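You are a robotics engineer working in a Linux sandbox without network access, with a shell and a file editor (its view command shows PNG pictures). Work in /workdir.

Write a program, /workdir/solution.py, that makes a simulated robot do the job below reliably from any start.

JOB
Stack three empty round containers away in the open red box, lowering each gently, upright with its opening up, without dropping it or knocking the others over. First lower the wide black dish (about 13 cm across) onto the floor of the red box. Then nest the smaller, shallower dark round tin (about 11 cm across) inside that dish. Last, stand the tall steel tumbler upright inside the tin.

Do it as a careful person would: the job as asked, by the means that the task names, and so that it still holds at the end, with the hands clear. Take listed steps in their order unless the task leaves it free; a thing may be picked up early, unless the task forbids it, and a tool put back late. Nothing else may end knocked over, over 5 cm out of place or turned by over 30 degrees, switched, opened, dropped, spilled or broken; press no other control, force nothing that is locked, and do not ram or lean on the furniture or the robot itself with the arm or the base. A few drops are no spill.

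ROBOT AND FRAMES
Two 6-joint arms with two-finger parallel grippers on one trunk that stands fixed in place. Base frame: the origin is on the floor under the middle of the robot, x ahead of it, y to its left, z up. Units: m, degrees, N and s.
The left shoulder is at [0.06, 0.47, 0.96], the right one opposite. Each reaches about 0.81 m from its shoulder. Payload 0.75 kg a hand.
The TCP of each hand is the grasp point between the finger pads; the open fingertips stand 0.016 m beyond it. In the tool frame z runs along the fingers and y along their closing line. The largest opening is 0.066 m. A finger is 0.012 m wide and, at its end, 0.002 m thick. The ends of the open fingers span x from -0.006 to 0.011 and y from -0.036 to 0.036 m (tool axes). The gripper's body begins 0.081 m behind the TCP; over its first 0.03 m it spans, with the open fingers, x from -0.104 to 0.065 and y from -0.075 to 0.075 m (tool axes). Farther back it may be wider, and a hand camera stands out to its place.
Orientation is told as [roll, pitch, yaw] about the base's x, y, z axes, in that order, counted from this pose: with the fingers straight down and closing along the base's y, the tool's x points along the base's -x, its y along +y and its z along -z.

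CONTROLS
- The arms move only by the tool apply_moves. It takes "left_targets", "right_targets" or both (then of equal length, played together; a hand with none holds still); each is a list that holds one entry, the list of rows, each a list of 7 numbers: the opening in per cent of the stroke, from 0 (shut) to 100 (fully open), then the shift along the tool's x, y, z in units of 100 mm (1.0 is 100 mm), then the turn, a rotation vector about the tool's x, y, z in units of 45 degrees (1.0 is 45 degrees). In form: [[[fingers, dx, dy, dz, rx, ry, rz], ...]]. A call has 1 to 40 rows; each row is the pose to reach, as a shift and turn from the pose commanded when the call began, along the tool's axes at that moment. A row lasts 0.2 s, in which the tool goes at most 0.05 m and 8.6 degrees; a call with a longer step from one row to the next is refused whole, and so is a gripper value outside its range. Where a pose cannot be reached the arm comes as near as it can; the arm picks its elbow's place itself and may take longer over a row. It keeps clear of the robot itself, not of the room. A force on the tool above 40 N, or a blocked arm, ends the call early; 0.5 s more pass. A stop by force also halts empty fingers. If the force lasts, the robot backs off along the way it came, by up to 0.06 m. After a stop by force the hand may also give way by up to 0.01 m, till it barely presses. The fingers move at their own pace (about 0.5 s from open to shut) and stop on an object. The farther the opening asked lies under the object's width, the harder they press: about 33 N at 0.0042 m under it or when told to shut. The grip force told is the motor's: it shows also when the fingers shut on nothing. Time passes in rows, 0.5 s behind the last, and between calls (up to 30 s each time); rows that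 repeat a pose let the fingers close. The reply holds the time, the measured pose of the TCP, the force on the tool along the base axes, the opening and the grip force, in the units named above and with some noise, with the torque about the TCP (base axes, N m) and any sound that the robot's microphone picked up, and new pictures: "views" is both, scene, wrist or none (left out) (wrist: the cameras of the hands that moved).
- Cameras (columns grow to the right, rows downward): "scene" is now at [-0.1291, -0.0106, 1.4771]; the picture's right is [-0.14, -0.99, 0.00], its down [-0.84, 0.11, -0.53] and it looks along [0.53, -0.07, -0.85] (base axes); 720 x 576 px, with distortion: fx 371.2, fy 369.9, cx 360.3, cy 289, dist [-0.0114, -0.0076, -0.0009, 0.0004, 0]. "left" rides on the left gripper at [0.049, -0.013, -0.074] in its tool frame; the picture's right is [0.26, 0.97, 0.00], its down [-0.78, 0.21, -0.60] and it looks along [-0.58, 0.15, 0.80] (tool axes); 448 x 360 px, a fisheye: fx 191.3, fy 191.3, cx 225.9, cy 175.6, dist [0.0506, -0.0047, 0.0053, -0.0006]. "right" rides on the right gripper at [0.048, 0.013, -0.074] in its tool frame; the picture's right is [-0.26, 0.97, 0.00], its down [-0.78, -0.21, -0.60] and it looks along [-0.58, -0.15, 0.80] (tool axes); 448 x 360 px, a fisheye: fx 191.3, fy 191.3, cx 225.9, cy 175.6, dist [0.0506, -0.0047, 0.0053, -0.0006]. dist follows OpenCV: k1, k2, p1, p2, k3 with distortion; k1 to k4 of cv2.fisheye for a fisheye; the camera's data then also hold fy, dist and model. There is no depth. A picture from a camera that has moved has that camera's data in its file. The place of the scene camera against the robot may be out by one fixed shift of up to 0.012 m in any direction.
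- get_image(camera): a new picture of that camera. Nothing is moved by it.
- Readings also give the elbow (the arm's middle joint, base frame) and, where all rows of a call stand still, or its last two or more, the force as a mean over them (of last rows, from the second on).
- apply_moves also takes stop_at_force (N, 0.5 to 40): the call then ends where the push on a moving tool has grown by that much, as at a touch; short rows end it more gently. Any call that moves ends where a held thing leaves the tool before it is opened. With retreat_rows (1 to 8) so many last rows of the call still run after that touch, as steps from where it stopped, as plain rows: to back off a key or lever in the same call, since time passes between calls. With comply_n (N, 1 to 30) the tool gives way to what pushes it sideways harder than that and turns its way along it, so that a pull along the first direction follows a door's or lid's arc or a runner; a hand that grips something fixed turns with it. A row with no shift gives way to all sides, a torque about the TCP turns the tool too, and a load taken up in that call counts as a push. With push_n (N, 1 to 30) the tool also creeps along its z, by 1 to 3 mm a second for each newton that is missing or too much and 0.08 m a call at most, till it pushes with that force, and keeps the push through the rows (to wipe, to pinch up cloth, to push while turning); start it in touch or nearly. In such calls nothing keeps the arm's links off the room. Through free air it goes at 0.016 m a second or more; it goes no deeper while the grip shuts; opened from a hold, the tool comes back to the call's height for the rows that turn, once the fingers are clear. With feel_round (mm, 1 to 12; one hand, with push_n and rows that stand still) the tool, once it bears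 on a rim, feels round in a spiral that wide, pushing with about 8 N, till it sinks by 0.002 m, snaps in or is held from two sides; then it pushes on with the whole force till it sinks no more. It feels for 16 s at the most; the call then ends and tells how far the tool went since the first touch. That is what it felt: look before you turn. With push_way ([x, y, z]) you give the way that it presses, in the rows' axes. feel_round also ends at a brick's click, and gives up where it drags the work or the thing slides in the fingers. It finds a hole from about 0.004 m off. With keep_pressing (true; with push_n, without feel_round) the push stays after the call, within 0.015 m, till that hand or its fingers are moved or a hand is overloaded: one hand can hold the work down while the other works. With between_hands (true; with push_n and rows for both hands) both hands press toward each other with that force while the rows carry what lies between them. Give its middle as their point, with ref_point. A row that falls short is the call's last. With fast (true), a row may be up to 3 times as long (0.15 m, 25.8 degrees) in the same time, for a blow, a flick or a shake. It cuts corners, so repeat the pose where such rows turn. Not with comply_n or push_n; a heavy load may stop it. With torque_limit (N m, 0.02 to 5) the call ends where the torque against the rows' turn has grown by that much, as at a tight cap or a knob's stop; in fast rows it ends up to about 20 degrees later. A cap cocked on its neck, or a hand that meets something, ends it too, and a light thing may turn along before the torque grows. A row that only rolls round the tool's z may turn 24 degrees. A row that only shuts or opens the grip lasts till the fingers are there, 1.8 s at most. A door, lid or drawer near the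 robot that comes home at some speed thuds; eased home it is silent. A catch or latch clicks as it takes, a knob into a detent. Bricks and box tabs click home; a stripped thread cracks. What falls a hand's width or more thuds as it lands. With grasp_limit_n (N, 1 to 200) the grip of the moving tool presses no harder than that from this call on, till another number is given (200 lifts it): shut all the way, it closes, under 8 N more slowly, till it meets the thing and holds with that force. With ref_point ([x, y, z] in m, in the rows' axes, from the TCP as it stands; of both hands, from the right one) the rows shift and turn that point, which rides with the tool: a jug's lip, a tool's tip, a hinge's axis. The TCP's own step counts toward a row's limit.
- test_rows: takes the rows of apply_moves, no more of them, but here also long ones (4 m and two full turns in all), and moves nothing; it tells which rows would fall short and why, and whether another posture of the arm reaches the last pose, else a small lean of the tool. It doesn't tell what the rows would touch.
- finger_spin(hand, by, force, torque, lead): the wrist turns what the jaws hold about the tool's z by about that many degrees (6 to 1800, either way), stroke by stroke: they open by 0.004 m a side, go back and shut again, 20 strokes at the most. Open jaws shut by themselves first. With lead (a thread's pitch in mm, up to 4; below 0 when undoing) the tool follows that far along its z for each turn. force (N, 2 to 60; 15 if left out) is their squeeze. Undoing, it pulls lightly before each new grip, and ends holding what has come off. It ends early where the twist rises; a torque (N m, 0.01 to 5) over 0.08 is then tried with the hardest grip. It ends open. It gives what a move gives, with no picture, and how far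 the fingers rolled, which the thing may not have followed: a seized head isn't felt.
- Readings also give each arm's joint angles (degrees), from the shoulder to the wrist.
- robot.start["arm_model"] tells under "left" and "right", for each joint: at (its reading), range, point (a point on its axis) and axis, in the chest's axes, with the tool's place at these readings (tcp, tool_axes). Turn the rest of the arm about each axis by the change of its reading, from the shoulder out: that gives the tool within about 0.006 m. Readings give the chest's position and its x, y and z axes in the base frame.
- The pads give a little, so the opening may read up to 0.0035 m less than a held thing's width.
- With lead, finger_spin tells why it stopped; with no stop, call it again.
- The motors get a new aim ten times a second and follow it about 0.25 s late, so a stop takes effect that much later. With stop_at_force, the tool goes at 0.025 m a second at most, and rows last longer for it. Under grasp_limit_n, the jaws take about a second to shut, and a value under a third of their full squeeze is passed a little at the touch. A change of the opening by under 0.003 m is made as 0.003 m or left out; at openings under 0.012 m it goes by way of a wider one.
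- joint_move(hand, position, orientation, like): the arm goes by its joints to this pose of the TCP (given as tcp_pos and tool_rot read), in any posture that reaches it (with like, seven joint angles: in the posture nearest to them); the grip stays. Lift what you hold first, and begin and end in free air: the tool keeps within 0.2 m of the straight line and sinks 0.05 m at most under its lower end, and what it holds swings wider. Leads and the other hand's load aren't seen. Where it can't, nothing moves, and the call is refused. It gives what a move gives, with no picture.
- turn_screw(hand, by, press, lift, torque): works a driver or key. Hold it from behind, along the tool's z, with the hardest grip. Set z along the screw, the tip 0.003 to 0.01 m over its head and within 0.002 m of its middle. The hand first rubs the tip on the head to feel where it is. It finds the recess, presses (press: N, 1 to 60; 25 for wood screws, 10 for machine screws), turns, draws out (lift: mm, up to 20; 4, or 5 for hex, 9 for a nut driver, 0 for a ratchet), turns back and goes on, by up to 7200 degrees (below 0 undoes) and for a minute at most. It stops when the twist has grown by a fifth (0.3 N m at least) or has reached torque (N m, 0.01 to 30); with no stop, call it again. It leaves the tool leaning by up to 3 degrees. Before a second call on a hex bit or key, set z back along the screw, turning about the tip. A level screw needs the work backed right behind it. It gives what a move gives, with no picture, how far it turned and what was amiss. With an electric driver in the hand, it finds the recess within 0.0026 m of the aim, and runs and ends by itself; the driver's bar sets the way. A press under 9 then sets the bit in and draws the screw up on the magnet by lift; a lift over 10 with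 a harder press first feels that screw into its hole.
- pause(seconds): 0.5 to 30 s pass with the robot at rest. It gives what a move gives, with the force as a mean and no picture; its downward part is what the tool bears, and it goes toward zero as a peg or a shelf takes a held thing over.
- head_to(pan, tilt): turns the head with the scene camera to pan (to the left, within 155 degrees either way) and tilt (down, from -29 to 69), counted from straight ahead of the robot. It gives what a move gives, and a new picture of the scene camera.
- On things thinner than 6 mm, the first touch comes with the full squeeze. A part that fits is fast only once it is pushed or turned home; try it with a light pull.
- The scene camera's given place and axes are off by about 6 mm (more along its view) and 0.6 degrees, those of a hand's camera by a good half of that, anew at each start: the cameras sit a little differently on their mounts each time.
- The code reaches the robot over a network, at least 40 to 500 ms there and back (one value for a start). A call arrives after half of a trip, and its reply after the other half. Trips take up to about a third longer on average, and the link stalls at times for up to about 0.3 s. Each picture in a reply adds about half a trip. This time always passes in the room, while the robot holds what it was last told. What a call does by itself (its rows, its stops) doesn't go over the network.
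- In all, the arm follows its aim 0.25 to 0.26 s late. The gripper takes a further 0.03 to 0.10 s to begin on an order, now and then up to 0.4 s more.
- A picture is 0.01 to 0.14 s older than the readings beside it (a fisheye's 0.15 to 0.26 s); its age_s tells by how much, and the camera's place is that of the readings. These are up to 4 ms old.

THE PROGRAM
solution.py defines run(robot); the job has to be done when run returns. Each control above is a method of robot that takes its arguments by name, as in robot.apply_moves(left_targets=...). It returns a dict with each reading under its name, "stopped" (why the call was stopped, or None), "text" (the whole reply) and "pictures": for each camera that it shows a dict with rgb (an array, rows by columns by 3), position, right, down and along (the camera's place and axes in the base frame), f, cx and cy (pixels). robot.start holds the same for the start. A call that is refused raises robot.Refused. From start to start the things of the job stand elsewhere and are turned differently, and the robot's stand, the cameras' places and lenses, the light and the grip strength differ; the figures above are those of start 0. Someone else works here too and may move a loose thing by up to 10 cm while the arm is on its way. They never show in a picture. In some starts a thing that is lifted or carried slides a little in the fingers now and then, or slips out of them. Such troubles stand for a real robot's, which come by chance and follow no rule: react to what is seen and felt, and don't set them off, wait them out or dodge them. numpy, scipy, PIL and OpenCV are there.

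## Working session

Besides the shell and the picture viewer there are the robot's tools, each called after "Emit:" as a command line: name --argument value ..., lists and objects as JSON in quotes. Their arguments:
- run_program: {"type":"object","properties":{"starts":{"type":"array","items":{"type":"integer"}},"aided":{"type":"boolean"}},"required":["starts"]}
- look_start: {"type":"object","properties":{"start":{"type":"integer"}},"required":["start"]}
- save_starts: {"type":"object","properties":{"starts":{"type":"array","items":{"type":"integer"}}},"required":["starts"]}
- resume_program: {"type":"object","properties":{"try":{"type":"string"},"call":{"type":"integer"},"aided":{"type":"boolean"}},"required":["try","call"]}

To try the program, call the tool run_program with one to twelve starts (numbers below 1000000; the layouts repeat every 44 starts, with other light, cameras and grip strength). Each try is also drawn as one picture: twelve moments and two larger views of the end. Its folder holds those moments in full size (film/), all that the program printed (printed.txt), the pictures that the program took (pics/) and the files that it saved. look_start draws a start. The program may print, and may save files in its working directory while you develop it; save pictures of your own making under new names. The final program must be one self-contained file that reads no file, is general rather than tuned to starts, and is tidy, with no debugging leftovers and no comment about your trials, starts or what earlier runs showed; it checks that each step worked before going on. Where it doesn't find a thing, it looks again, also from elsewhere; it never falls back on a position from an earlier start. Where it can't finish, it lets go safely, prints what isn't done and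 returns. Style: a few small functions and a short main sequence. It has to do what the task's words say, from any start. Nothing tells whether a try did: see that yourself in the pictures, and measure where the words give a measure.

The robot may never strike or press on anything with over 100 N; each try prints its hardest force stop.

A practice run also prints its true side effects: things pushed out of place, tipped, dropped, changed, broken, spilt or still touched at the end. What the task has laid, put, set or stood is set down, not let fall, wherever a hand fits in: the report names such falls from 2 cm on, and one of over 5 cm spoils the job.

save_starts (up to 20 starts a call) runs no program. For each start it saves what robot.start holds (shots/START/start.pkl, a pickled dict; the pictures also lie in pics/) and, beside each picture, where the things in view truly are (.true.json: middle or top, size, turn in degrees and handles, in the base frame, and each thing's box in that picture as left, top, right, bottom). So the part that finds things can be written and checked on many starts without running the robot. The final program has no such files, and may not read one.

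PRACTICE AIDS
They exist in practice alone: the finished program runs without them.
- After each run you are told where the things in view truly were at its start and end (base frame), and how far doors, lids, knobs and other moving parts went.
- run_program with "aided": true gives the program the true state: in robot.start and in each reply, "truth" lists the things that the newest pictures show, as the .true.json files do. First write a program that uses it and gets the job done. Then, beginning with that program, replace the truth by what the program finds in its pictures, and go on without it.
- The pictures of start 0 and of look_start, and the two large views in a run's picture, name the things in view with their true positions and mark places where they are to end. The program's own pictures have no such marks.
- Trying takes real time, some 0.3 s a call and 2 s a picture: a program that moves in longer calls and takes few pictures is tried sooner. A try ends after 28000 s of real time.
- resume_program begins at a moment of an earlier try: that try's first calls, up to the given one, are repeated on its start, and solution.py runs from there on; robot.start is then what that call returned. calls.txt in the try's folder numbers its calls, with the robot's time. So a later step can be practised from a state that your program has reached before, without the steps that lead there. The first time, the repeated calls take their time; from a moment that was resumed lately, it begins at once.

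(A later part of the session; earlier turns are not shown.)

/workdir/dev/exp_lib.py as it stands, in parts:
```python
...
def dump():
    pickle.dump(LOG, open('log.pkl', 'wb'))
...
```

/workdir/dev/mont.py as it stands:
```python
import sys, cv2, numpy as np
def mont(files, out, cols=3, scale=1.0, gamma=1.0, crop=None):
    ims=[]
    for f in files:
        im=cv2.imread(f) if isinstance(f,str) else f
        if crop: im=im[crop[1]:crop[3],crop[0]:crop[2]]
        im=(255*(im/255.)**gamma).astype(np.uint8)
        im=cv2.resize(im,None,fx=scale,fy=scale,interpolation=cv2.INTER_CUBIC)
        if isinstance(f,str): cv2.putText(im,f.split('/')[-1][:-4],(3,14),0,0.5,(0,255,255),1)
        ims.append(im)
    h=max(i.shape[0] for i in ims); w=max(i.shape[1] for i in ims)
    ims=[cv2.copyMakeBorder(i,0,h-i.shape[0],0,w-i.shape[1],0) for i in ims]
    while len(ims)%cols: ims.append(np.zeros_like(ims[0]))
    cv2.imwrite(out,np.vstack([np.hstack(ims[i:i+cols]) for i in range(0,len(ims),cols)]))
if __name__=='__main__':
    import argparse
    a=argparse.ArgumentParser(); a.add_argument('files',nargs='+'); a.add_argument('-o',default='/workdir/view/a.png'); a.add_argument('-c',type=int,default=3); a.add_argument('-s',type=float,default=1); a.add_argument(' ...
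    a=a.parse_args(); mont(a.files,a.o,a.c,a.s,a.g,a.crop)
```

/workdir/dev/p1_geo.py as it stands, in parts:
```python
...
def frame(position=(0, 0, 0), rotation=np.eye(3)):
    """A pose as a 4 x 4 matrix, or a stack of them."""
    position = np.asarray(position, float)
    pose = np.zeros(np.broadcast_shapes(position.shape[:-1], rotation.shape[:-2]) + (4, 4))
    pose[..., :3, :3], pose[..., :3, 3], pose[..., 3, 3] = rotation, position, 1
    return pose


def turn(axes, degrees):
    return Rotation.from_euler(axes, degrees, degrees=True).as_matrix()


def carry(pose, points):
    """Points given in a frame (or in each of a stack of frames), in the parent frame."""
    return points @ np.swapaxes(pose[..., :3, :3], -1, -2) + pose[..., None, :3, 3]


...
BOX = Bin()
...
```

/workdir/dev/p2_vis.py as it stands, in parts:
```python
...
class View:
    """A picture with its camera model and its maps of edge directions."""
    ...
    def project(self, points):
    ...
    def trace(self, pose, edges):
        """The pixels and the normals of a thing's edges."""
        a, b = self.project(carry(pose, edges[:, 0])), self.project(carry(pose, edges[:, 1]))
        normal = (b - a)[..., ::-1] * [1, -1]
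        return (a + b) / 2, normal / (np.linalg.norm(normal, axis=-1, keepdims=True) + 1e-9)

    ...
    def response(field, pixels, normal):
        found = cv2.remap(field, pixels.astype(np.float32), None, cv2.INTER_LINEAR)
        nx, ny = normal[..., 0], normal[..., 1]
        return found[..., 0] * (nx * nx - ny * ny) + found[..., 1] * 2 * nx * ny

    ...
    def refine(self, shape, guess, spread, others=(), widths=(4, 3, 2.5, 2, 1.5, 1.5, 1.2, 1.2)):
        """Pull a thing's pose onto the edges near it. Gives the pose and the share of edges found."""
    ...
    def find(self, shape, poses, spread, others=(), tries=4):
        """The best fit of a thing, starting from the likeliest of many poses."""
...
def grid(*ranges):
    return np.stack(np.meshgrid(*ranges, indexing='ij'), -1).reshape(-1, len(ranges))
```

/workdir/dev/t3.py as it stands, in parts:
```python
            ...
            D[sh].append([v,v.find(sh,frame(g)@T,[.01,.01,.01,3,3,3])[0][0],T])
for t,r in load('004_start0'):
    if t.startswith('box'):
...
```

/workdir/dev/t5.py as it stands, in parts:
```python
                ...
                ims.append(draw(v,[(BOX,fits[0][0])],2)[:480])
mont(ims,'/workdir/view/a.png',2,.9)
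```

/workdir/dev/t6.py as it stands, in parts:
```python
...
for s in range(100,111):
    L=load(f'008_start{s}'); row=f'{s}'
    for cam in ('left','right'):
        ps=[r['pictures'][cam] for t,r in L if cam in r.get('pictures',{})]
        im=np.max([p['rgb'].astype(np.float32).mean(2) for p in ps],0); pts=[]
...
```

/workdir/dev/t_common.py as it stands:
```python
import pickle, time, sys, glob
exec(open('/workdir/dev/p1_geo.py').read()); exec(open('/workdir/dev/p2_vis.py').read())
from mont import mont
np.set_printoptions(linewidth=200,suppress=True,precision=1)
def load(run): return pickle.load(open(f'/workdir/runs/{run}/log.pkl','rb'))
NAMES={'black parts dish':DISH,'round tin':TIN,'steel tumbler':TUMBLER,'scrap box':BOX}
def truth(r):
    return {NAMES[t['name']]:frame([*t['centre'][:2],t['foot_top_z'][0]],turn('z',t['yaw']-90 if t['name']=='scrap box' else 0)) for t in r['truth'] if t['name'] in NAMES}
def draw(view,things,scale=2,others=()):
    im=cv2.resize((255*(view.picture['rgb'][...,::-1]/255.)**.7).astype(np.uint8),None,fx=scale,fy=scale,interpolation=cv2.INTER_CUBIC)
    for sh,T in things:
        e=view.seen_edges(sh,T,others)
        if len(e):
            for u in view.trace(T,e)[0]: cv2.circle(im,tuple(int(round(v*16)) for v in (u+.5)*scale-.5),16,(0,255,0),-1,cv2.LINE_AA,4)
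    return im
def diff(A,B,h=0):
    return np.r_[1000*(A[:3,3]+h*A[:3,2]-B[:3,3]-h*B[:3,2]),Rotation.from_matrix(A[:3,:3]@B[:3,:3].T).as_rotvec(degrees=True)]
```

```bash
cd /workdir/dev; cat > t4.py <<'E'
from t_common import *
np.set_printoptions(precision=2)
D=[]
for s in range(100,111):
    for t,r in load(f'008_start{s}'):
        if t.endswith('box'):
            v=View(list(r['pictures'].values())[0]); T=truth(r).get(BOX)
            g=grid(np.arange(-.024,.025,.003),np.arange(-.024,.025,.003),[-.008,0,.008])
            D.append([v,v.find(BOX,frame(g)@T,[.01,.01,.01,3,3,3])[0][0],T])
for t,r in load('004_start0'):
    if t.startswith('box'):
        v=View(r['pictures']['right']); T=truth(r)[BOX]; D.append([v,v.refine(BOX,T,[.01,.01,.01,3,3,3])[0],T])
names='bb bm bf af gap ef hf hb hft gl ab2 fw fb ff ab'.split(); x=np.array([73,74,73,115,63,114,69,125,125,63,116,67.5,109,109.5,116])
def edges(x):
    bb,bm,bf,af,gap,ef,hf,hb,hft,gl,ab2,fw,fb,ff,a=x/1000; h=.125
    k=lambda t:bm+((bb if t<0 else bf)-bm)*t*t
    side=[(t*(a if t<0 else af),k(t),h+((hb if t<0 else hft)-h)*t*t) for t in (-1,-.5,0,.5,1)]
    out=[]
    for c,ns in (([(-ab2,0,hb),*side,(af,gap,hft),(ef,gl,hf),(ef,0,hf)],(11,9,9,9,9,5,9,10)),([(-fb,0,.004),(-fb,fw,.004),(ff,fw,.004),(ff,0,.004)],(8,20,8))):
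        P=np.concatenate([np.linspace(p,q,n)[:-1] for p,q,n in zip(c[:-1],c[1:],ns)]+[[c[-1]]])
        E=np.stack([P[:-1],P[1:]],1); out+=[E,E*[1,-1,1]]
    return np.concatenate(out)
from scipy.optimize import least_squares
BOX.edges=lambda eye:edges(x)
fl=edges(x)[:,0,2]<.01
for it,width in enumerate((5,5,5,4,4,4,3,3,3,2,2,1.5,1.5,1.2)):
    obs=[]
    for d in D:
        v,F,T=d; E=edges(x); px,n=v.trace(F,E); off=np.linspace(-2.5,2.5,31)*width
        a=np.where(fl[:,None],*[v.response(f,px[:,None]+off[:,None]*n[:,None],n[:,None]) for f in(v.grey_edges,v.red_edges)]); pull=np.maximum(a,0)**2*np.exp(-.5*(off/width)**2)*width/6
        w=pull.sum(1)/(pull.sum(1)+.2)*(np.hypot(*(px-[225.9,175.6]).T)<222)*(cv2.remap(cv2.dilate(v.redness,np.ones((9,9))),px[None].astype(np.float32),None,1)[0]>.3)
        obs.append((px+n*(pull@off/(pull.sum(1)+1e-9))[:,None],n,np.sqrt(w)))
    def pose(F,y): return F@frame(y[:3]/1000,Rotation.from_rotvec(y[3:],degrees=True).as_matrix())
    def res(z):
        E=edges(x+z[:len(x)]); return np.concatenate([((d[0].trace(pose(d[1],y),E)[0]-p)*n).sum(1)*w for d,y,(p,n,w) in zip(D,z[len(x):].reshape(-1,6),obs)]+[z*.3])
    s=least_squares(res,np.zeros(len(x)+6*len(D)),loss='soft_l1',f_scale=width/2,max_nfev=4)
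    for d,y in zip(D,s.x[len(x):].reshape(-1,6)): d[1]=pose(d[1],y)
    x=x+s.x[:len(x)]
    if it%3==1: print(dict(zip(names,x.round(1).tolist())),np.sqrt((s.fun**2).mean()).round(2))
print(np.array([diff(F,T,.125) for v,F,T in D]))
BOX.top=(.12,.078);BOX.foot=(.116,.073)
mont([draw(v,[(BOX,F)],2)[:440,60:840] for v,F,T in [D[i] for i in (1,3,4,5)]],'/workdir/view/a.png',2,1)
E
python3 t4.py
```

```text
{'bb': 72.7, 'bm': 74.7, 'bf': 74.6, 'af': 114.7, 'gap': 62.9, 'ef': 116.4, 'hf': 65.8, 'hb': 125.8, 'hft': 125.2, 'gl': 63.9, 'ab2': 115.3, 'fw': 68.5, 'fb': 111.2, 'ff': 112.1, 'ab': 117.3} 0.86
{'bb': 74.4, 'bm': 76.8, 'bf': 77.0, 'af': 117.4, 'gap': 64.5, 'ef': 119.3, 'hf': 65.0, 'hb': 126.2, 'hft': 125.7, 'gl': 65.5, 'ab2': 118.3, 'fw': 69.7, 'fb': 112.9, 'ff': 113.9, 'ab': 120.0} 0.76
{'bb': 75.6, 'bm': 77.9, 'bf': 78.1, 'af': 119.1, 'gap': 65.2, 'ef': 121.3, 'hf': 64.0, 'hb': 125.8, 'hft': 125.8, 'gl': 66.3, 'ab2': 120.4, 'fw': 70.0, 'fb': 113.6, 'ff': 114.6, 'ab': 121.8} 0.66
{'bb': 76.5, 'bm': 78.7, 'bf': 78.8, 'af': 120.8, 'gap': 65.6, 'ef': 123.4, 'hf': 62.1, 'hb': 125.6, 'hft': 125.4, 'gl': 67.0, 'ab2': 121.6, 'fw': 70.2, 'fb': 113.9, 'ff': 114.7, 'ab': 123.0} 0.52
{'bb': 77.2, 'bm': 79.5, 'bf': 79.8, 'af': 122.2, 'gap': 66.2, 'ef': 125.5, 'hf': 60.3, 'hb': 125.8, 'hft': 125.1, 'gl': 67.8, 'ab2': 122.5, 'fw': 70.4, 'fb': 114.4, 'ff': 115.1, 'ab': 123.9} 0.35
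[[ -6.13  -7.64 -16.54   0.08   4.76  -1.56]
 [ -1.87  -6.63 -11.83  -0.     4.8   -1.54]
 [ -3.51  -7.59 -15.3   -1.3   -2.42  -0.57]
 [ -3.7   -6.65 -13.47  -1.23  -2.    -0.48]
 [ -0.23  -1.82  -9.57   1.66   1.25  -2.87]
 [  0.48  -3.49  -7.53   2.02   1.31  -3.17]
 [  9.49  -7.06  -8.16  -1.34   1.56  -3.35]
 [ 10.28  -5.73  -5.78  -1.38   1.76  -3.47]
 [ 10.48   0.98  -7.87  -1.64  -1.23   2.3 ]
 [  9.05   2.56  -6.26  -1.77  -1.3    2.52]
 [ -2.59  -5.46  -8.72  -0.52   1.8    0.18]
 [ -2.7   -4.04  -5.12  -0.54   1.27   0.08]
 [  4.39  -4.97  -4.85  -0.33   0.45   0.56]
 [ -0.25  -6.53  -4.03  -0.21   1.12   0.65]
 [  0.89   1.55  -5.4    0.     2.11  -0.15]]
```

View /workdir/view/a.png

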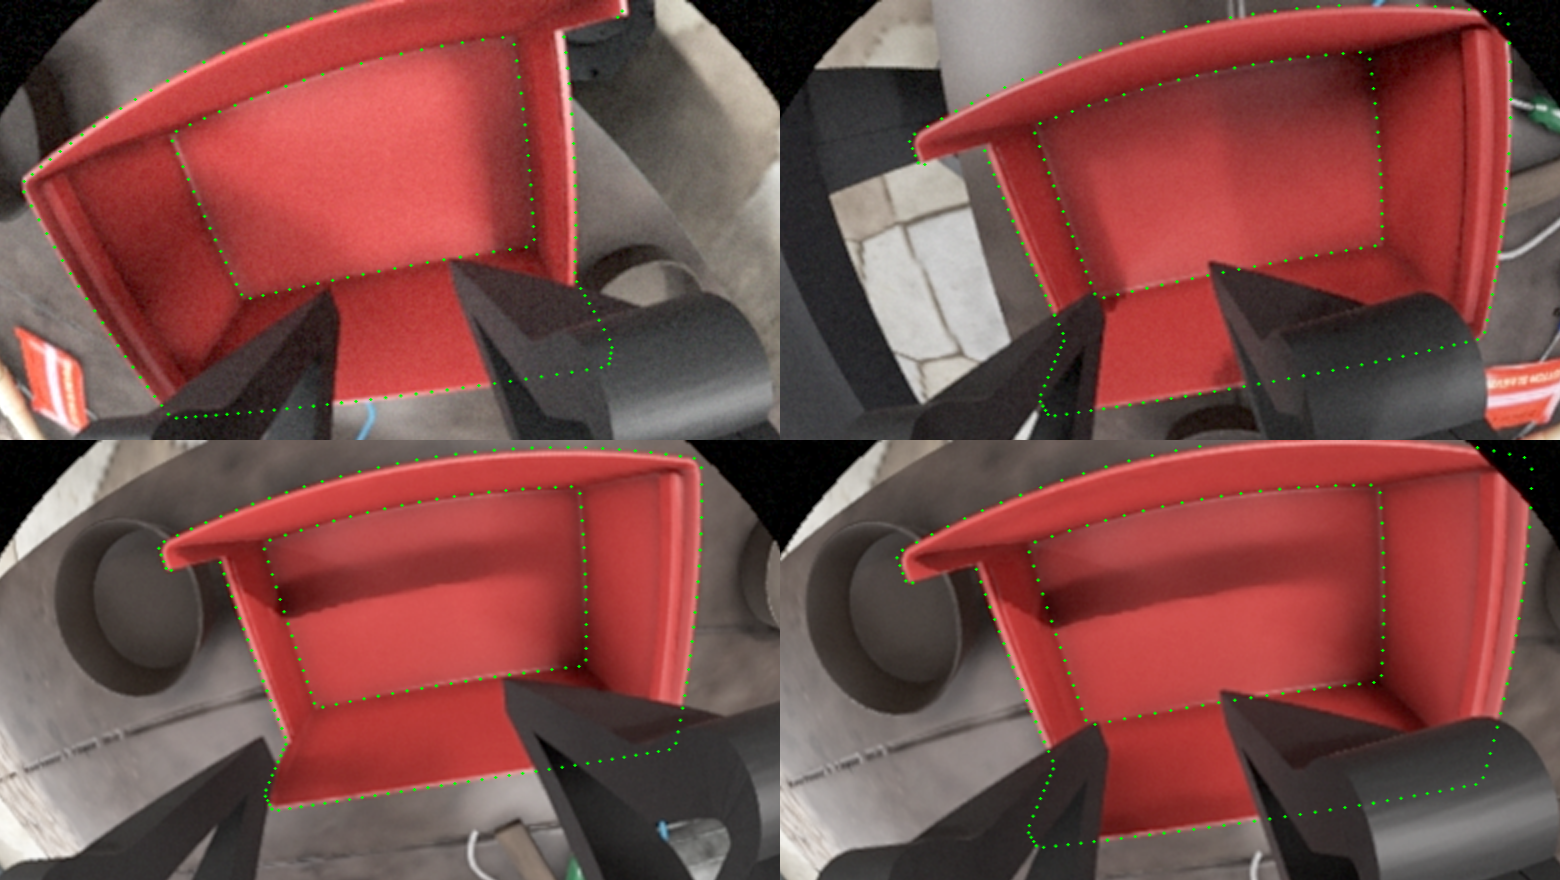

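```bash
cd /workdir/dev; cat > t8.py <<'E'
from t_common import *
np.set_printoptions(precision=2)
D=[]
for k,s in enumerate((102,103,104,106,109)):
    for t,r in load(f'008_start{s}'):
        if t.endswith('box'):
            v=View(dict(list(r['pictures'].values())[0])); T=truth(r).get(BOX)
            g=grid(np.arange(-.024,.025,.003),np.arange(-.024,.025,.003),[-.008,0,.008])
            D.append([v,v.find(BOX,frame(g)@T,[.01,.01,.01,3,3,3])[0][0],T,k])
for t,r in load('004_start0'):
    if t.startswith('box'):
        v=View(dict(r['pictures']['right'])); T=truth(r)[BOX]; D.append([v,v.refine(BOX,T,[.01,.01,.01,3,3,3])[0],T,5])
K0=np.array(D[0][0].picture['dist'])
names='bb bf af gap ef hf gl fw fb ff'.split(); x=np.array([73,73,115,63,114,69,63,67.5,109,109.5]); lens=np.zeros((6,4))
def edges(x):
    bb,bf,af,gap,ef,hf,gl,fw,fb,ff=x/1000; h=.125; a=.1165
    out=[]
    for c,ns in (([(-a,0,h),(-a,bb,h),(af,bf,h),(af,gap,h),(ef,gl,hf),(ef,0,hf)],(11,33,5,9,10)),([(-fb,0,.004),(-fb,fw,.004),(ff,fw,.004),(ff,0,.004)],(8,20,8))):
        P=np.concatenate([np.linspace(p,q,n)[:-1] for p,q,n in zip(c[:-1],c[1:],ns)]+[[c[-1]]])
        E=np.stack([P[:-1],P[1:]],1); out+=[E,E*[1,-1,1]]
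    return np.concatenate(out)
def setl(v,l):
    v.picture.update(f=191.3*(1+l[0]/100),fy=191.3*(1+l[0]/100),cx=225.9+l[1],cy=175.6+l[2],dist=K0+[l[3]/100,0,0,0]); return v
from scipy.optimize import least_squares
fl=edges(x)[:,0,2]<.01; free=float(sys.argv[1])
for it,width in enumerate((5,5,4,4,3,3,2,2,1.5,1.5)):
    obs=[]
    for v,F,T,k in D:
        setl(v,lens[k]); E=edges(x); px,n=v.trace(F,E); off=np.linspace(-2.5,2.5,31)*width
        a=np.where(fl[:,None],*[v.response(f,px[:,None]+off[:,None]*n[:,None],n[:,None]) for f in(v.grey_edges,v.red_edges)]); pull=np.maximum(a,0)**2*np.exp(-.5*(off/width)**2)*width/6
        w=pull.sum(1)/(pull.sum(1)+.2)*(np.hypot(*(px-[225.9,175.6]).T)<222)*(cv2.remap(cv2.dilate(v.redness,np.ones((13,13))),px[None].astype(np.float32),None,1)[0]>.3)
        obs.append((px+n*(pull@off/(pull.sum(1)+1e-9))[:,None],n,np.sqrt(w)))
    def pose(F,y): return F@frame(y[:3]/1000,Rotation.from_rotvec(y[3:],degrees=True).as_matrix())
    N=len(x)
    def res(z):
        E=edges(x+z[:N]); l=lens+free*z[N:N+24].reshape(6,4)
        return np.concatenate([((setl(d[0],l[d[3]]).trace(pose(d[1],y),E)[0]-p)*n).sum(1)*w for d,y,(p,n,w) in zip(D,z[N+24:].reshape(-1,6),obs)]+[z*.2,l.ravel()*.5])
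    s=least_squares(res,np.zeros(N+24+6*len(D)),loss='soft_l1',f_scale=width/2,max_nfev=4)
    for d,y in zip(D,s.x[N+24:].reshape(-1,6)): d[1]=pose(d[1],y)
    x=x+s.x[:N]; lens+=free*s.x[N:N+24].reshape(6,4)
    if it%4==1: print(dict(zip(names,x.round(1).tolist())),np.sqrt((s.fun**2).mean()).round(2),sum((w**2).sum() for p,n,w in obs).round())
print(lens.T)
print(np.array([diff(F,T,.125) for v,F,T,k in D[:10]]))
E
python3 t8.py 0 > /tmp/o1 & python3 t8.py 1; wait; head -3 /tmp/o1; tail -10 /tmp/o1
```

```text
{'bb': 74.2, 'bf': 75.2, 'af': 115.1, 'gap': 63.3, 'ef': 116.3, 'hf': 66.9, 'gl': 64.1, 'fw': 68.7, 'fb': 111.3, 'ff': 112.6} 0.9 1988.0
{'bb': 75.7, 'bf': 76.7, 'af': 119.9, 'gap': 64.4, 'ef': 121.5, 'hf': 65.3, 'gl': 65.3, 'fw': 69.7, 'fb': 110.3, 'ff': 116.1} 0.65 1949.0
{'bb': 77.1, 'bf': 78.1, 'af': 124.5, 'gap': 65.1, 'ef': 127.3, 'hf': 61.9, 'gl': 66.6, 'fw': 70.0, 'fb': 109.2, 'ff': 118.6} 0.4 1856.0
[[-0.27 -0.52 -2.87 -2.25 -3.38 -0.87]
 [-2.19 -0.37 -0.18  0.72  0.35 -1.88]
 [ 2.36 -5.86  8.31 -0.38 -0.12 -2.48]
 [-3.13 -0.54 -0.11  0.31  1.49  0.2 ]]
[[ -8.28 -12.19 -10.29   0.44   5.89  -1.03]
 [ -4.4  -10.76  -6.65   0.05   5.44  -1.24]
 [  0.99  -9.89  -7.23  -2.78  -2.32  -0.59]
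 [  0.03  -8.26  -6.26  -2.8   -2.21  -0.44]
 [-10.98   5.11  -3.88   2.34   4.    -2.9 ]
 [ -7.92   5.56  -3.4    1.68   4.36  -3.33]
 [  3.56  -9.13  -0.84  -1.8    1.    -3.76]
 [  4.87  -7.63   0.65  -1.74   1.4   -3.85]
 [  4.46  -2.65  -0.12  -2.34  -1.67   1.92]
 [  3.26  -0.54   0.8   -2.46  -1.65   2.21]]
{'bb': 73.8, 'bf': 75.3, 'af': 115.0, 'gap': 63.2, 'ef': 116.4, 'hf': 66.1, 'gl': 64.1, 'fw': 68.5, 'fb': 110.9, 'ff': 112.4} 0.93 1986.0
{'bb': 76.1, 'bf': 77.8, 'af': 122.4, 'gap': 64.8, 'ef': 124.3, 'hf': 63.9, 'gl': 65.8, 'fw': 69.6, 'fb': 109.1, 'ff': 117.7} 0.68 1942.0
{'bb': 78.1, 'bf': 79.5, 'af': 128.0, 'gap': 65.9, 'ef': 130.8, 'hf': 60.9, 'gl': 67.3, 'fw': 70.2, 'fb': 107.6, 'ff': 121.2} 0.42 1844.0
[[ -1.9  -12.38 -15.8    0.13   4.69  -1.64]
 [  2.71 -11.33 -11.36   0.04   4.86  -1.49]
 [  2.82  -6.32 -13.91  -1.26  -2.36  -0.66]
 [  2.5   -5.28 -12.35  -1.28  -2.    -0.5 ]
 [ -0.06   4.5   -8.33   1.65   1.29  -2.96]
 [  0.41   2.64  -6.45   2.1    1.24  -3.1 ]
 [  2.86  -6.26  -7.12  -1.41   1.49  -3.43]
 [  3.93  -5.12  -4.72  -1.39   1.83  -3.47]
 [  4.03   0.45  -7.11  -1.66  -1.21   2.25]
 [  2.16   1.86  -5.44  -1.75  -1.39   2.56]]
```

```bash
cd /workdir/dev; cat > t9.py <<'E'
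from t_common import *
np.set_printoptions(precision=4)
ims=[]
for s in (0,1,2,3,4,5):
    r=pickle.load(open(f'/workdir/shots/{s}/start.pkl','rb')); p=r['pictures']['right']
    T=frame(r['right_tcp_pos'],turn('xyz',r['right_tool_rot'])@np.diag([-1.,1,-1])); v=View(p)
    C=np.linalg.inv(T)@frame(v.eye,v.axes); print(C[:3,3],C[:3,2],r['right_grip_width'])
    im=cv2.resize((255*(p['rgb'][...,::-1]/255.)**.55).astype(np.uint8),None,fx=3,fy=3,interpolation=cv2.INTER_CUBIC)
    P=[(x,y*sg,z) for sg in(1,-1) for x,y,z in((.006,.033,.016),(-.006,.033,.016),(.006,.035,.016),(-.0125,.033,-.005),(.0125,.044,-.005),(-.021,.033,-.03),(.021,.053,-.03))]
    for u in v.project(carry(T,np.array(P))): cv2.circle(im,tuple(int(a) for a in (u+.5)*3),3,(0,255,0),-1)
    ims.append(im[300:720,330:1130])
mont(ims,'/workdir/view/a.png',2,1)
E
python3 t9.py
```

```text
[ 0.049   0.0126 -0.0743] [-0.5762 -0.1533  0.8028] 0.0661
[ 0.0489  0.0124 -0.0744] [-0.5761 -0.1522  0.8032] 0.066
[ 0.0486  0.0123 -0.0744] [-0.5761 -0.1541  0.8028] 0.0659
[ 0.0487  0.0123 -0.0741] [-0.5765 -0.1529  0.8026] 0.0661
[ 0.0477  0.0131 -0.0747] [-0.5756 -0.1528  0.8033] 0.066
[ 0.0482  0.0125 -0.0744] [-0.5764 -0.1538  0.8026] 0.066
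```

View /workdir/view/a.png

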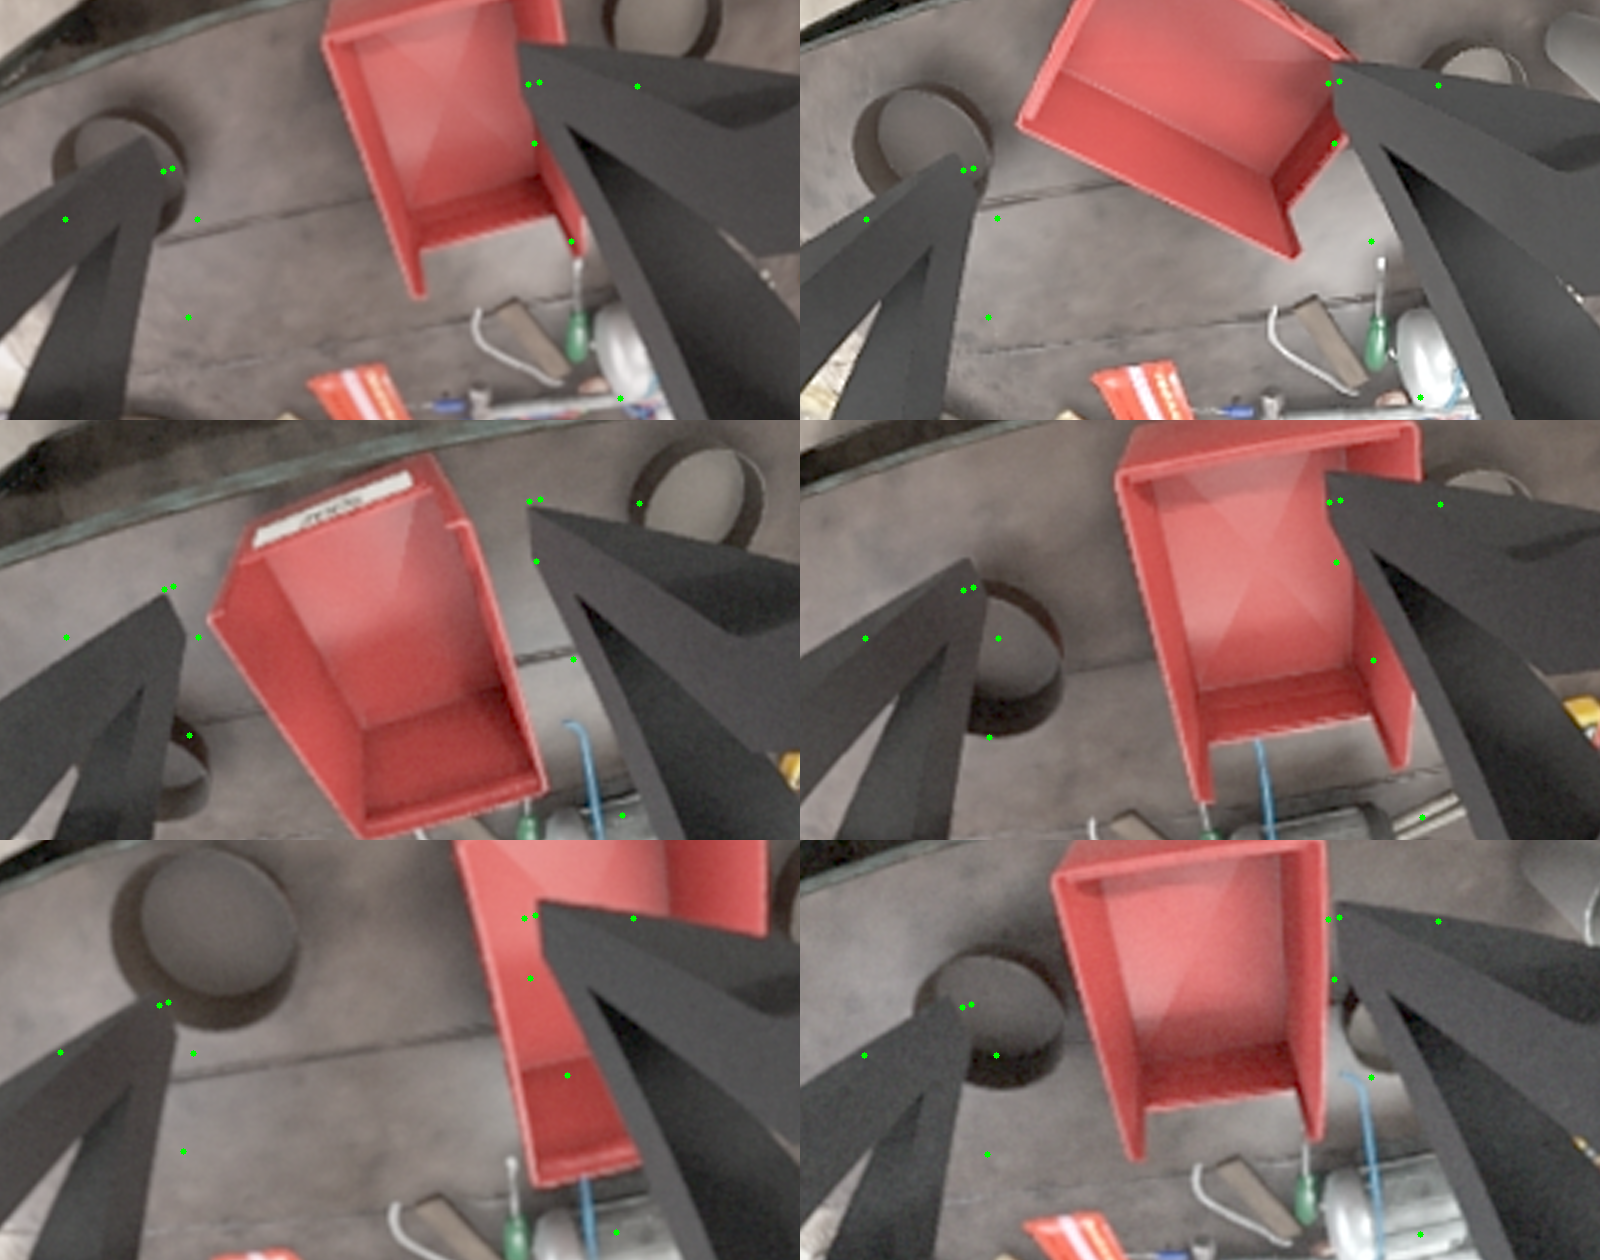

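```bash
cd /workdir/dev; cat > t10.py <<'E'
from t_common import *
from scipy.optimize import least_squares
from scipy.sparse import lil_matrix
np.set_printoptions(precision=2)
def tool(r,c): return frame(r[c+'_tcp_pos'],turn('xyz',r[c+'_tool_rot'])@np.diag([-1.,1,-1]))
D=[]; keys=[]; MOUNT={'left':[],'right':[]}
def add(key,r,c):
    p=dict(r['pictures'][c]); v=View(p); MOUNT[c].append(np.linalg.inv(tool(r,c))@frame(v.eye,v.axes))
    if key not in keys: keys.append(key)
    v.red_edges=v.redness=None; p['rgb']=p['rgb'] if len(D)%9==0 else None
    D.append((v,c,r[c+'_grip_width'],keys.index(key)))
for s in range(100,111):
    for t,r in load(f'008_start{s}'):
        for c in('left','right'):
            if c in r.get('pictures',{}): add((s,c),r,c)
for s in range(40):
    r=pickle.load(open(f'/workdir/shots/{s}/start.pkl','rb'))
    for c in('left','right'): add((s,c),r,c)
M={c:np.median(m,0) for c,m in MOUNT.items()}; print(M['left'][:3,3]*1000,M['right'][:3,3]*1000)
for v,c,w,k in D: v.eye,v.axes=M[c][:3,3],M[c][:3,:3]
x=np.array([10,1,16,-2,16,18,17,-12.]); names='xb t zb xc zc xa ya xd'.split()
def edges(x,w):
    xb,t,zb,xc,zc,xa,ya,xd=x/1000
    c=np.array([(xa,ya,-.018),(xb,t,zb),(xc,0,zc),(xd,0,-.03)])+[0,w/2,0]
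    P=np.concatenate([np.linspace(p,q,n)[:-1] for p,q,n in zip(c[:-1],c[1:],(15,7,15))]+[[c[-1]]]); E=np.stack([P[:-1],P[1:]],1)
    return np.concatenate([E,E*[1,-1,1]])
Y=np.zeros((len(keys),6))
def pose(y,c): return frame(M[c][:3,3]+y[:3]/1000,Rotation.from_rotvec(y[3:],degrees=True).as_matrix())@frame(-M[c][:3,3])
for it,width in enumerate((7,6,5,4,3,3,2,2,1.5,1.5,1.2,1.2)):
    obs=[]
    for v,c,w,k in D:
        px,n=v.trace(pose(Y[k],c),edges(x,w)); off=np.linspace(-2.5,2.5,31)*width
        a=v.response(v.grey_edges,px[:,None]+off[:,None]*n[:,None],n[:,None]); pull=np.maximum(a,0)**2*np.exp(-.5*(off/width)**2)*width/6
        obs.append((px+n*(pull@off/(pull.sum(1)+1e-9))[:,None],n,np.sqrt(pull.sum(1)/(pull.sum(1)+.2))))
    N=len(x); H=np.eye(N+Y.size)*1e-3; g=np.zeros(N+Y.size); pr=np.tile(1/np.array([2.5,2.5,2.5,.25,.25,.25])**2,len(Y))*2
    H[N:,N:]+=np.diag(pr); g[N:]-=pr*Y.ravel(); rs=[]
    for (v,c,w,k),(p,n,wt) in zip(D,obs):
        f=lambda z:((v.trace(pose(Y[k]+z[N:],c),edges(x+z[:N],w))[0]-p)*n).sum(1)
        r0=f(np.zeros(N+6)); J=np.stack([(f(d*.01)-r0)/.01 for d in np.eye(N+6)],1); W=wt**2/(1+(r0/width*2)**2); ix=np.r_[:N,N+6*k:N+6*k+6]
        H[np.ix_(ix,ix)]+=J.T*W@J; g[ix]-=J.T@(W*r0); rs.append(np.sqrt((W*r0**2).sum()/W.sum()))
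    z=np.linalg.solve(H,g); x=x+z[:N]; Y+=z[N:].reshape(-1,6)
    if it%3==2: print(dict(zip(names,x.round(1).tolist())),np.mean(rs).round(2),Y.mean(0),Y.std(0))
print(np.c_[np.array([k[0] for k in keys[:22]]),Y[:22]])
pickle.dump((keys,Y),open('mount.pkl','wb'))
ims=[]
for v,c,w,k in D[::9][:9]:
    im=cv2.resize((255*(v.picture['rgb'][...,::-1]/255.)**.55).astype(np.uint8),None,fx=2,fy=2,interpolation=cv2.INTER_CUBIC)
    for u in v.trace(pose(Y[k],c),edges(x,w))[0]: cv2.circle(im,tuple(int(a) for a in (u+.5)*2),1,(0,255,0),-1)
    ims.append(im[190:490,170:720])
mont(ims,'/workdir/view/a.png',3,1)
E
python3 t10.py
```

```text
[ 48.63 -12.76 -74.52] [ 48.79  12.78 -74.36]
{'xb': 10.8, 't': -1.7, 'zb': 12.8, 'xc': -1.0, 'zc': 15.8, 'xa': 15.8, 'ya': 15.0, 'xd': -7.0} 1.32 [-0.    0.12 -0.    0.1  -0.   -0.02] [2.05 1.44 2.53 0.3  0.1  0.22]
{'xb': 10.1, 't': -1.1, 'zb': 13.7, 'xc': -1.3, 'zc': 15.4, 'xa': 16.1, 'ya': 13.8, 'xd': -8.3} 0.71 [ 0.   -0.05  0.   -0.    0.    0.  ] [2.37 1.65 2.67 0.2  0.05 0.15]
{'xb': 9.9, 't': -0.9, 'zb': 14.1, 'xc': -1.2, 'zc': 15.4, 'xa': 16.0, 'ya': 14.2, 'xd': -9.0} 0.43 [ 0.   -0.1   0.   -0.01  0.    0.  ] [2.44 1.71 2.65 0.13 0.03 0.12]
{'xb': 9.8, 't': -0.8, 'zb': 14.4, 'xc': -1.0, 'zc': 15.4, 'xa': 15.9, 'ya': 14.6, 'xd': -9.5} 0.35 [ 0.   -0.13 -0.   -0.    0.   -0.  ] [2.45 1.71 2.59 0.1  0.03 0.11]
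[[100.     0.13  -0.09  -0.45  -0.18  -0.07   0.06]
 [100.    -3.64  -0.08   5.35   0.11  -0.01  -0.04]
 [101.    -0.37   0.76  -5.22  -0.15   0.07   0.02]
 [101.    -0.11   0.77   2.32   0.16  -0.02  -0.14]
 [102.    -2.53  -2.28   1.9   -0.04   0.    -0.02]
 [102.    -0.86   1.04   1.87   0.18   0.02  -0.2 ]
 [103.    -1.66   0.35   1.51  -0.2   -0.06   0.13]
 [103.    -1.58  -3.64   4.19   0.15   0.02   0.01]
 [104.     0.17  -1.6   -0.34  -0.2   -0.02   0.07]
 [104.     2.41  -1.01   0.68   0.16   0.04   0.03]
 [105.    -5.65   0.06   4.65  -0.11  -0.04   0.07]
 [105.    -3.52   1.     4.38  -0.03   0.01   0.14]
 [106.    -1.11  -2.54   3.17  -0.08   0.03   0.  ]
 [106.     1.98  -2.86  -2.22   0.29  -0.03  -0.19]
 [107.    -1.42   1.     0.84   0.05  -0.06  -0.25]
 [107.     1.51   1.25  -0.62   0.19   0.02  -0.22]
 [108.     2.08   1.58  -3.31   0.11  -0.07  -0.4 ]
 [108.    -2.67  -0.01   3.36  -0.08  -0.03   0.22]
 [109.    -1.5    2.05   4.2   -0.04  -0.02  -0.11]
 [109.     2.16  -0.06   0.64   0.17   0.04  -0.13]
 [110.    -4.59   2.08   4.9   -0.27  -0.07   0.24]
 [110.     3.24   0.8   -2.59   0.11  -0.02   0.03]]
```

View /workdir/view/a.png

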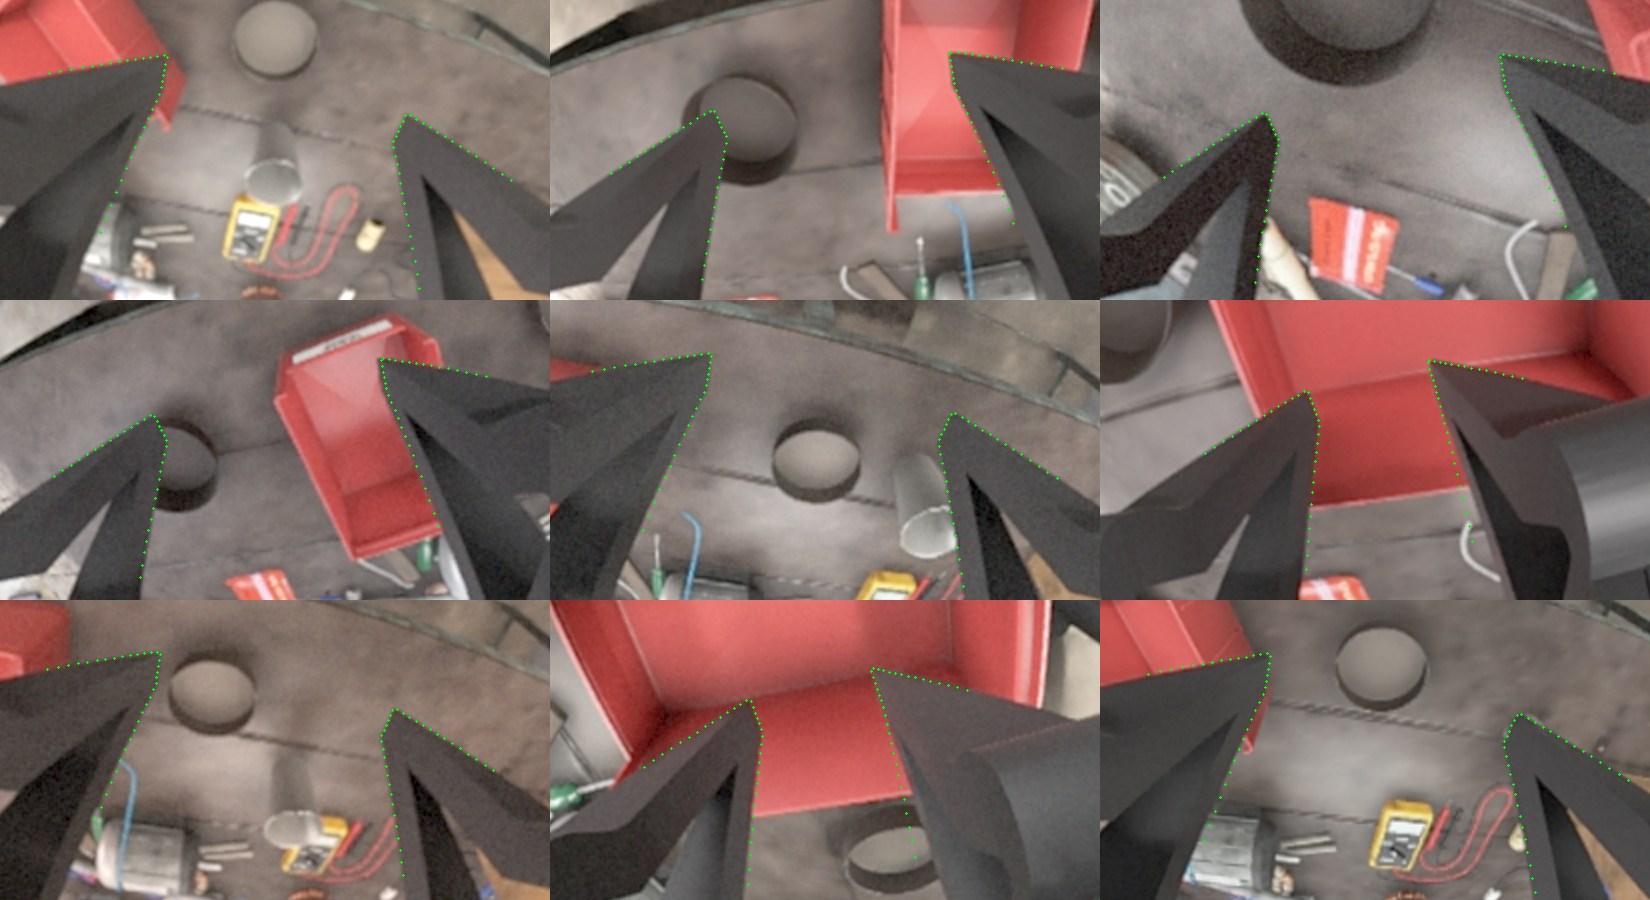

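```bash
cd /workdir/dev; sed -i "s/x=np.array(\[10,1,16,-2,16,18,17,-12.\]); names='xb t zb xc zc xa ya xd'.split()/x=np.array([10,0,15,-1,15.5,16,15,-12.,2,0]); names='xb t zb xc zc xa ya xd yd yc'.split()/; s/xb,t,zb,xc,zc,xa,ya,xd=x/xb,t,zb,xc,zc,xa,ya,xd,yd,yc=x/; s/(xc,0,zc),(xd,0,-.03)/(xc,yc,zc),(xd,yd,-.03)/; s/^print(np.c_.*//" t10.py; python3 t10.py
```

```text
[ 48.63 -12.76 -74.52] [ 48.79  12.78 -74.36]
{'xb': 9.0, 't': -0.3, 'zb': 16.5, 'xc': -2.3, 'zc': 18.3, 'xa': 14.2, 'ya': 18.8, 'xd': -15.9, 'yd': 5.3, 'yc': 0.9} 1.18 [-0.    0.27 -0.    0.13  0.   -0.01] [2.19 1.41 2.52 0.18 0.11 0.2 ]
{'xb': 8.4, 't': 0.3, 'zb': 17.3, 'xc': -1.5, 'zc': 16.2, 'xa': 15.3, 'ya': 16.5, 'xd': -19.6, 'yd': 5.9, 'yc': 0.1} 0.57 [ 0.    0.05 -0.    0.02 -0.    0.01] [2.56 1.66 2.78 0.11 0.05 0.15]
{'xb': 8.4, 't': 0.5, 'zb': 17.5, 'xc': -1.4, 'zc': 15.9, 'xa': 15.2, 'ya': 16.6, 'xd': -18.2, 'yd': 4.9, 'yc': 0.1} 0.27 [ 0.   -0.02 -0.   -0.   -0.    0.02] [2.6  1.73 2.81 0.09 0.04 0.14]
{'xb': 8.5, 't': 0.4, 'zb': 17.2, 'xc': -1.2, 'zc': 15.6, 'xa': 15.3, 'ya': 16.5, 'xd': -17.5, 'yd': 4.5, 'yc': 0.0} 0.21 [ 0.   -0.02 -0.   -0.   -0.    0.01] [2.58 1.76 2.77 0.08 0.04 0.12]
```

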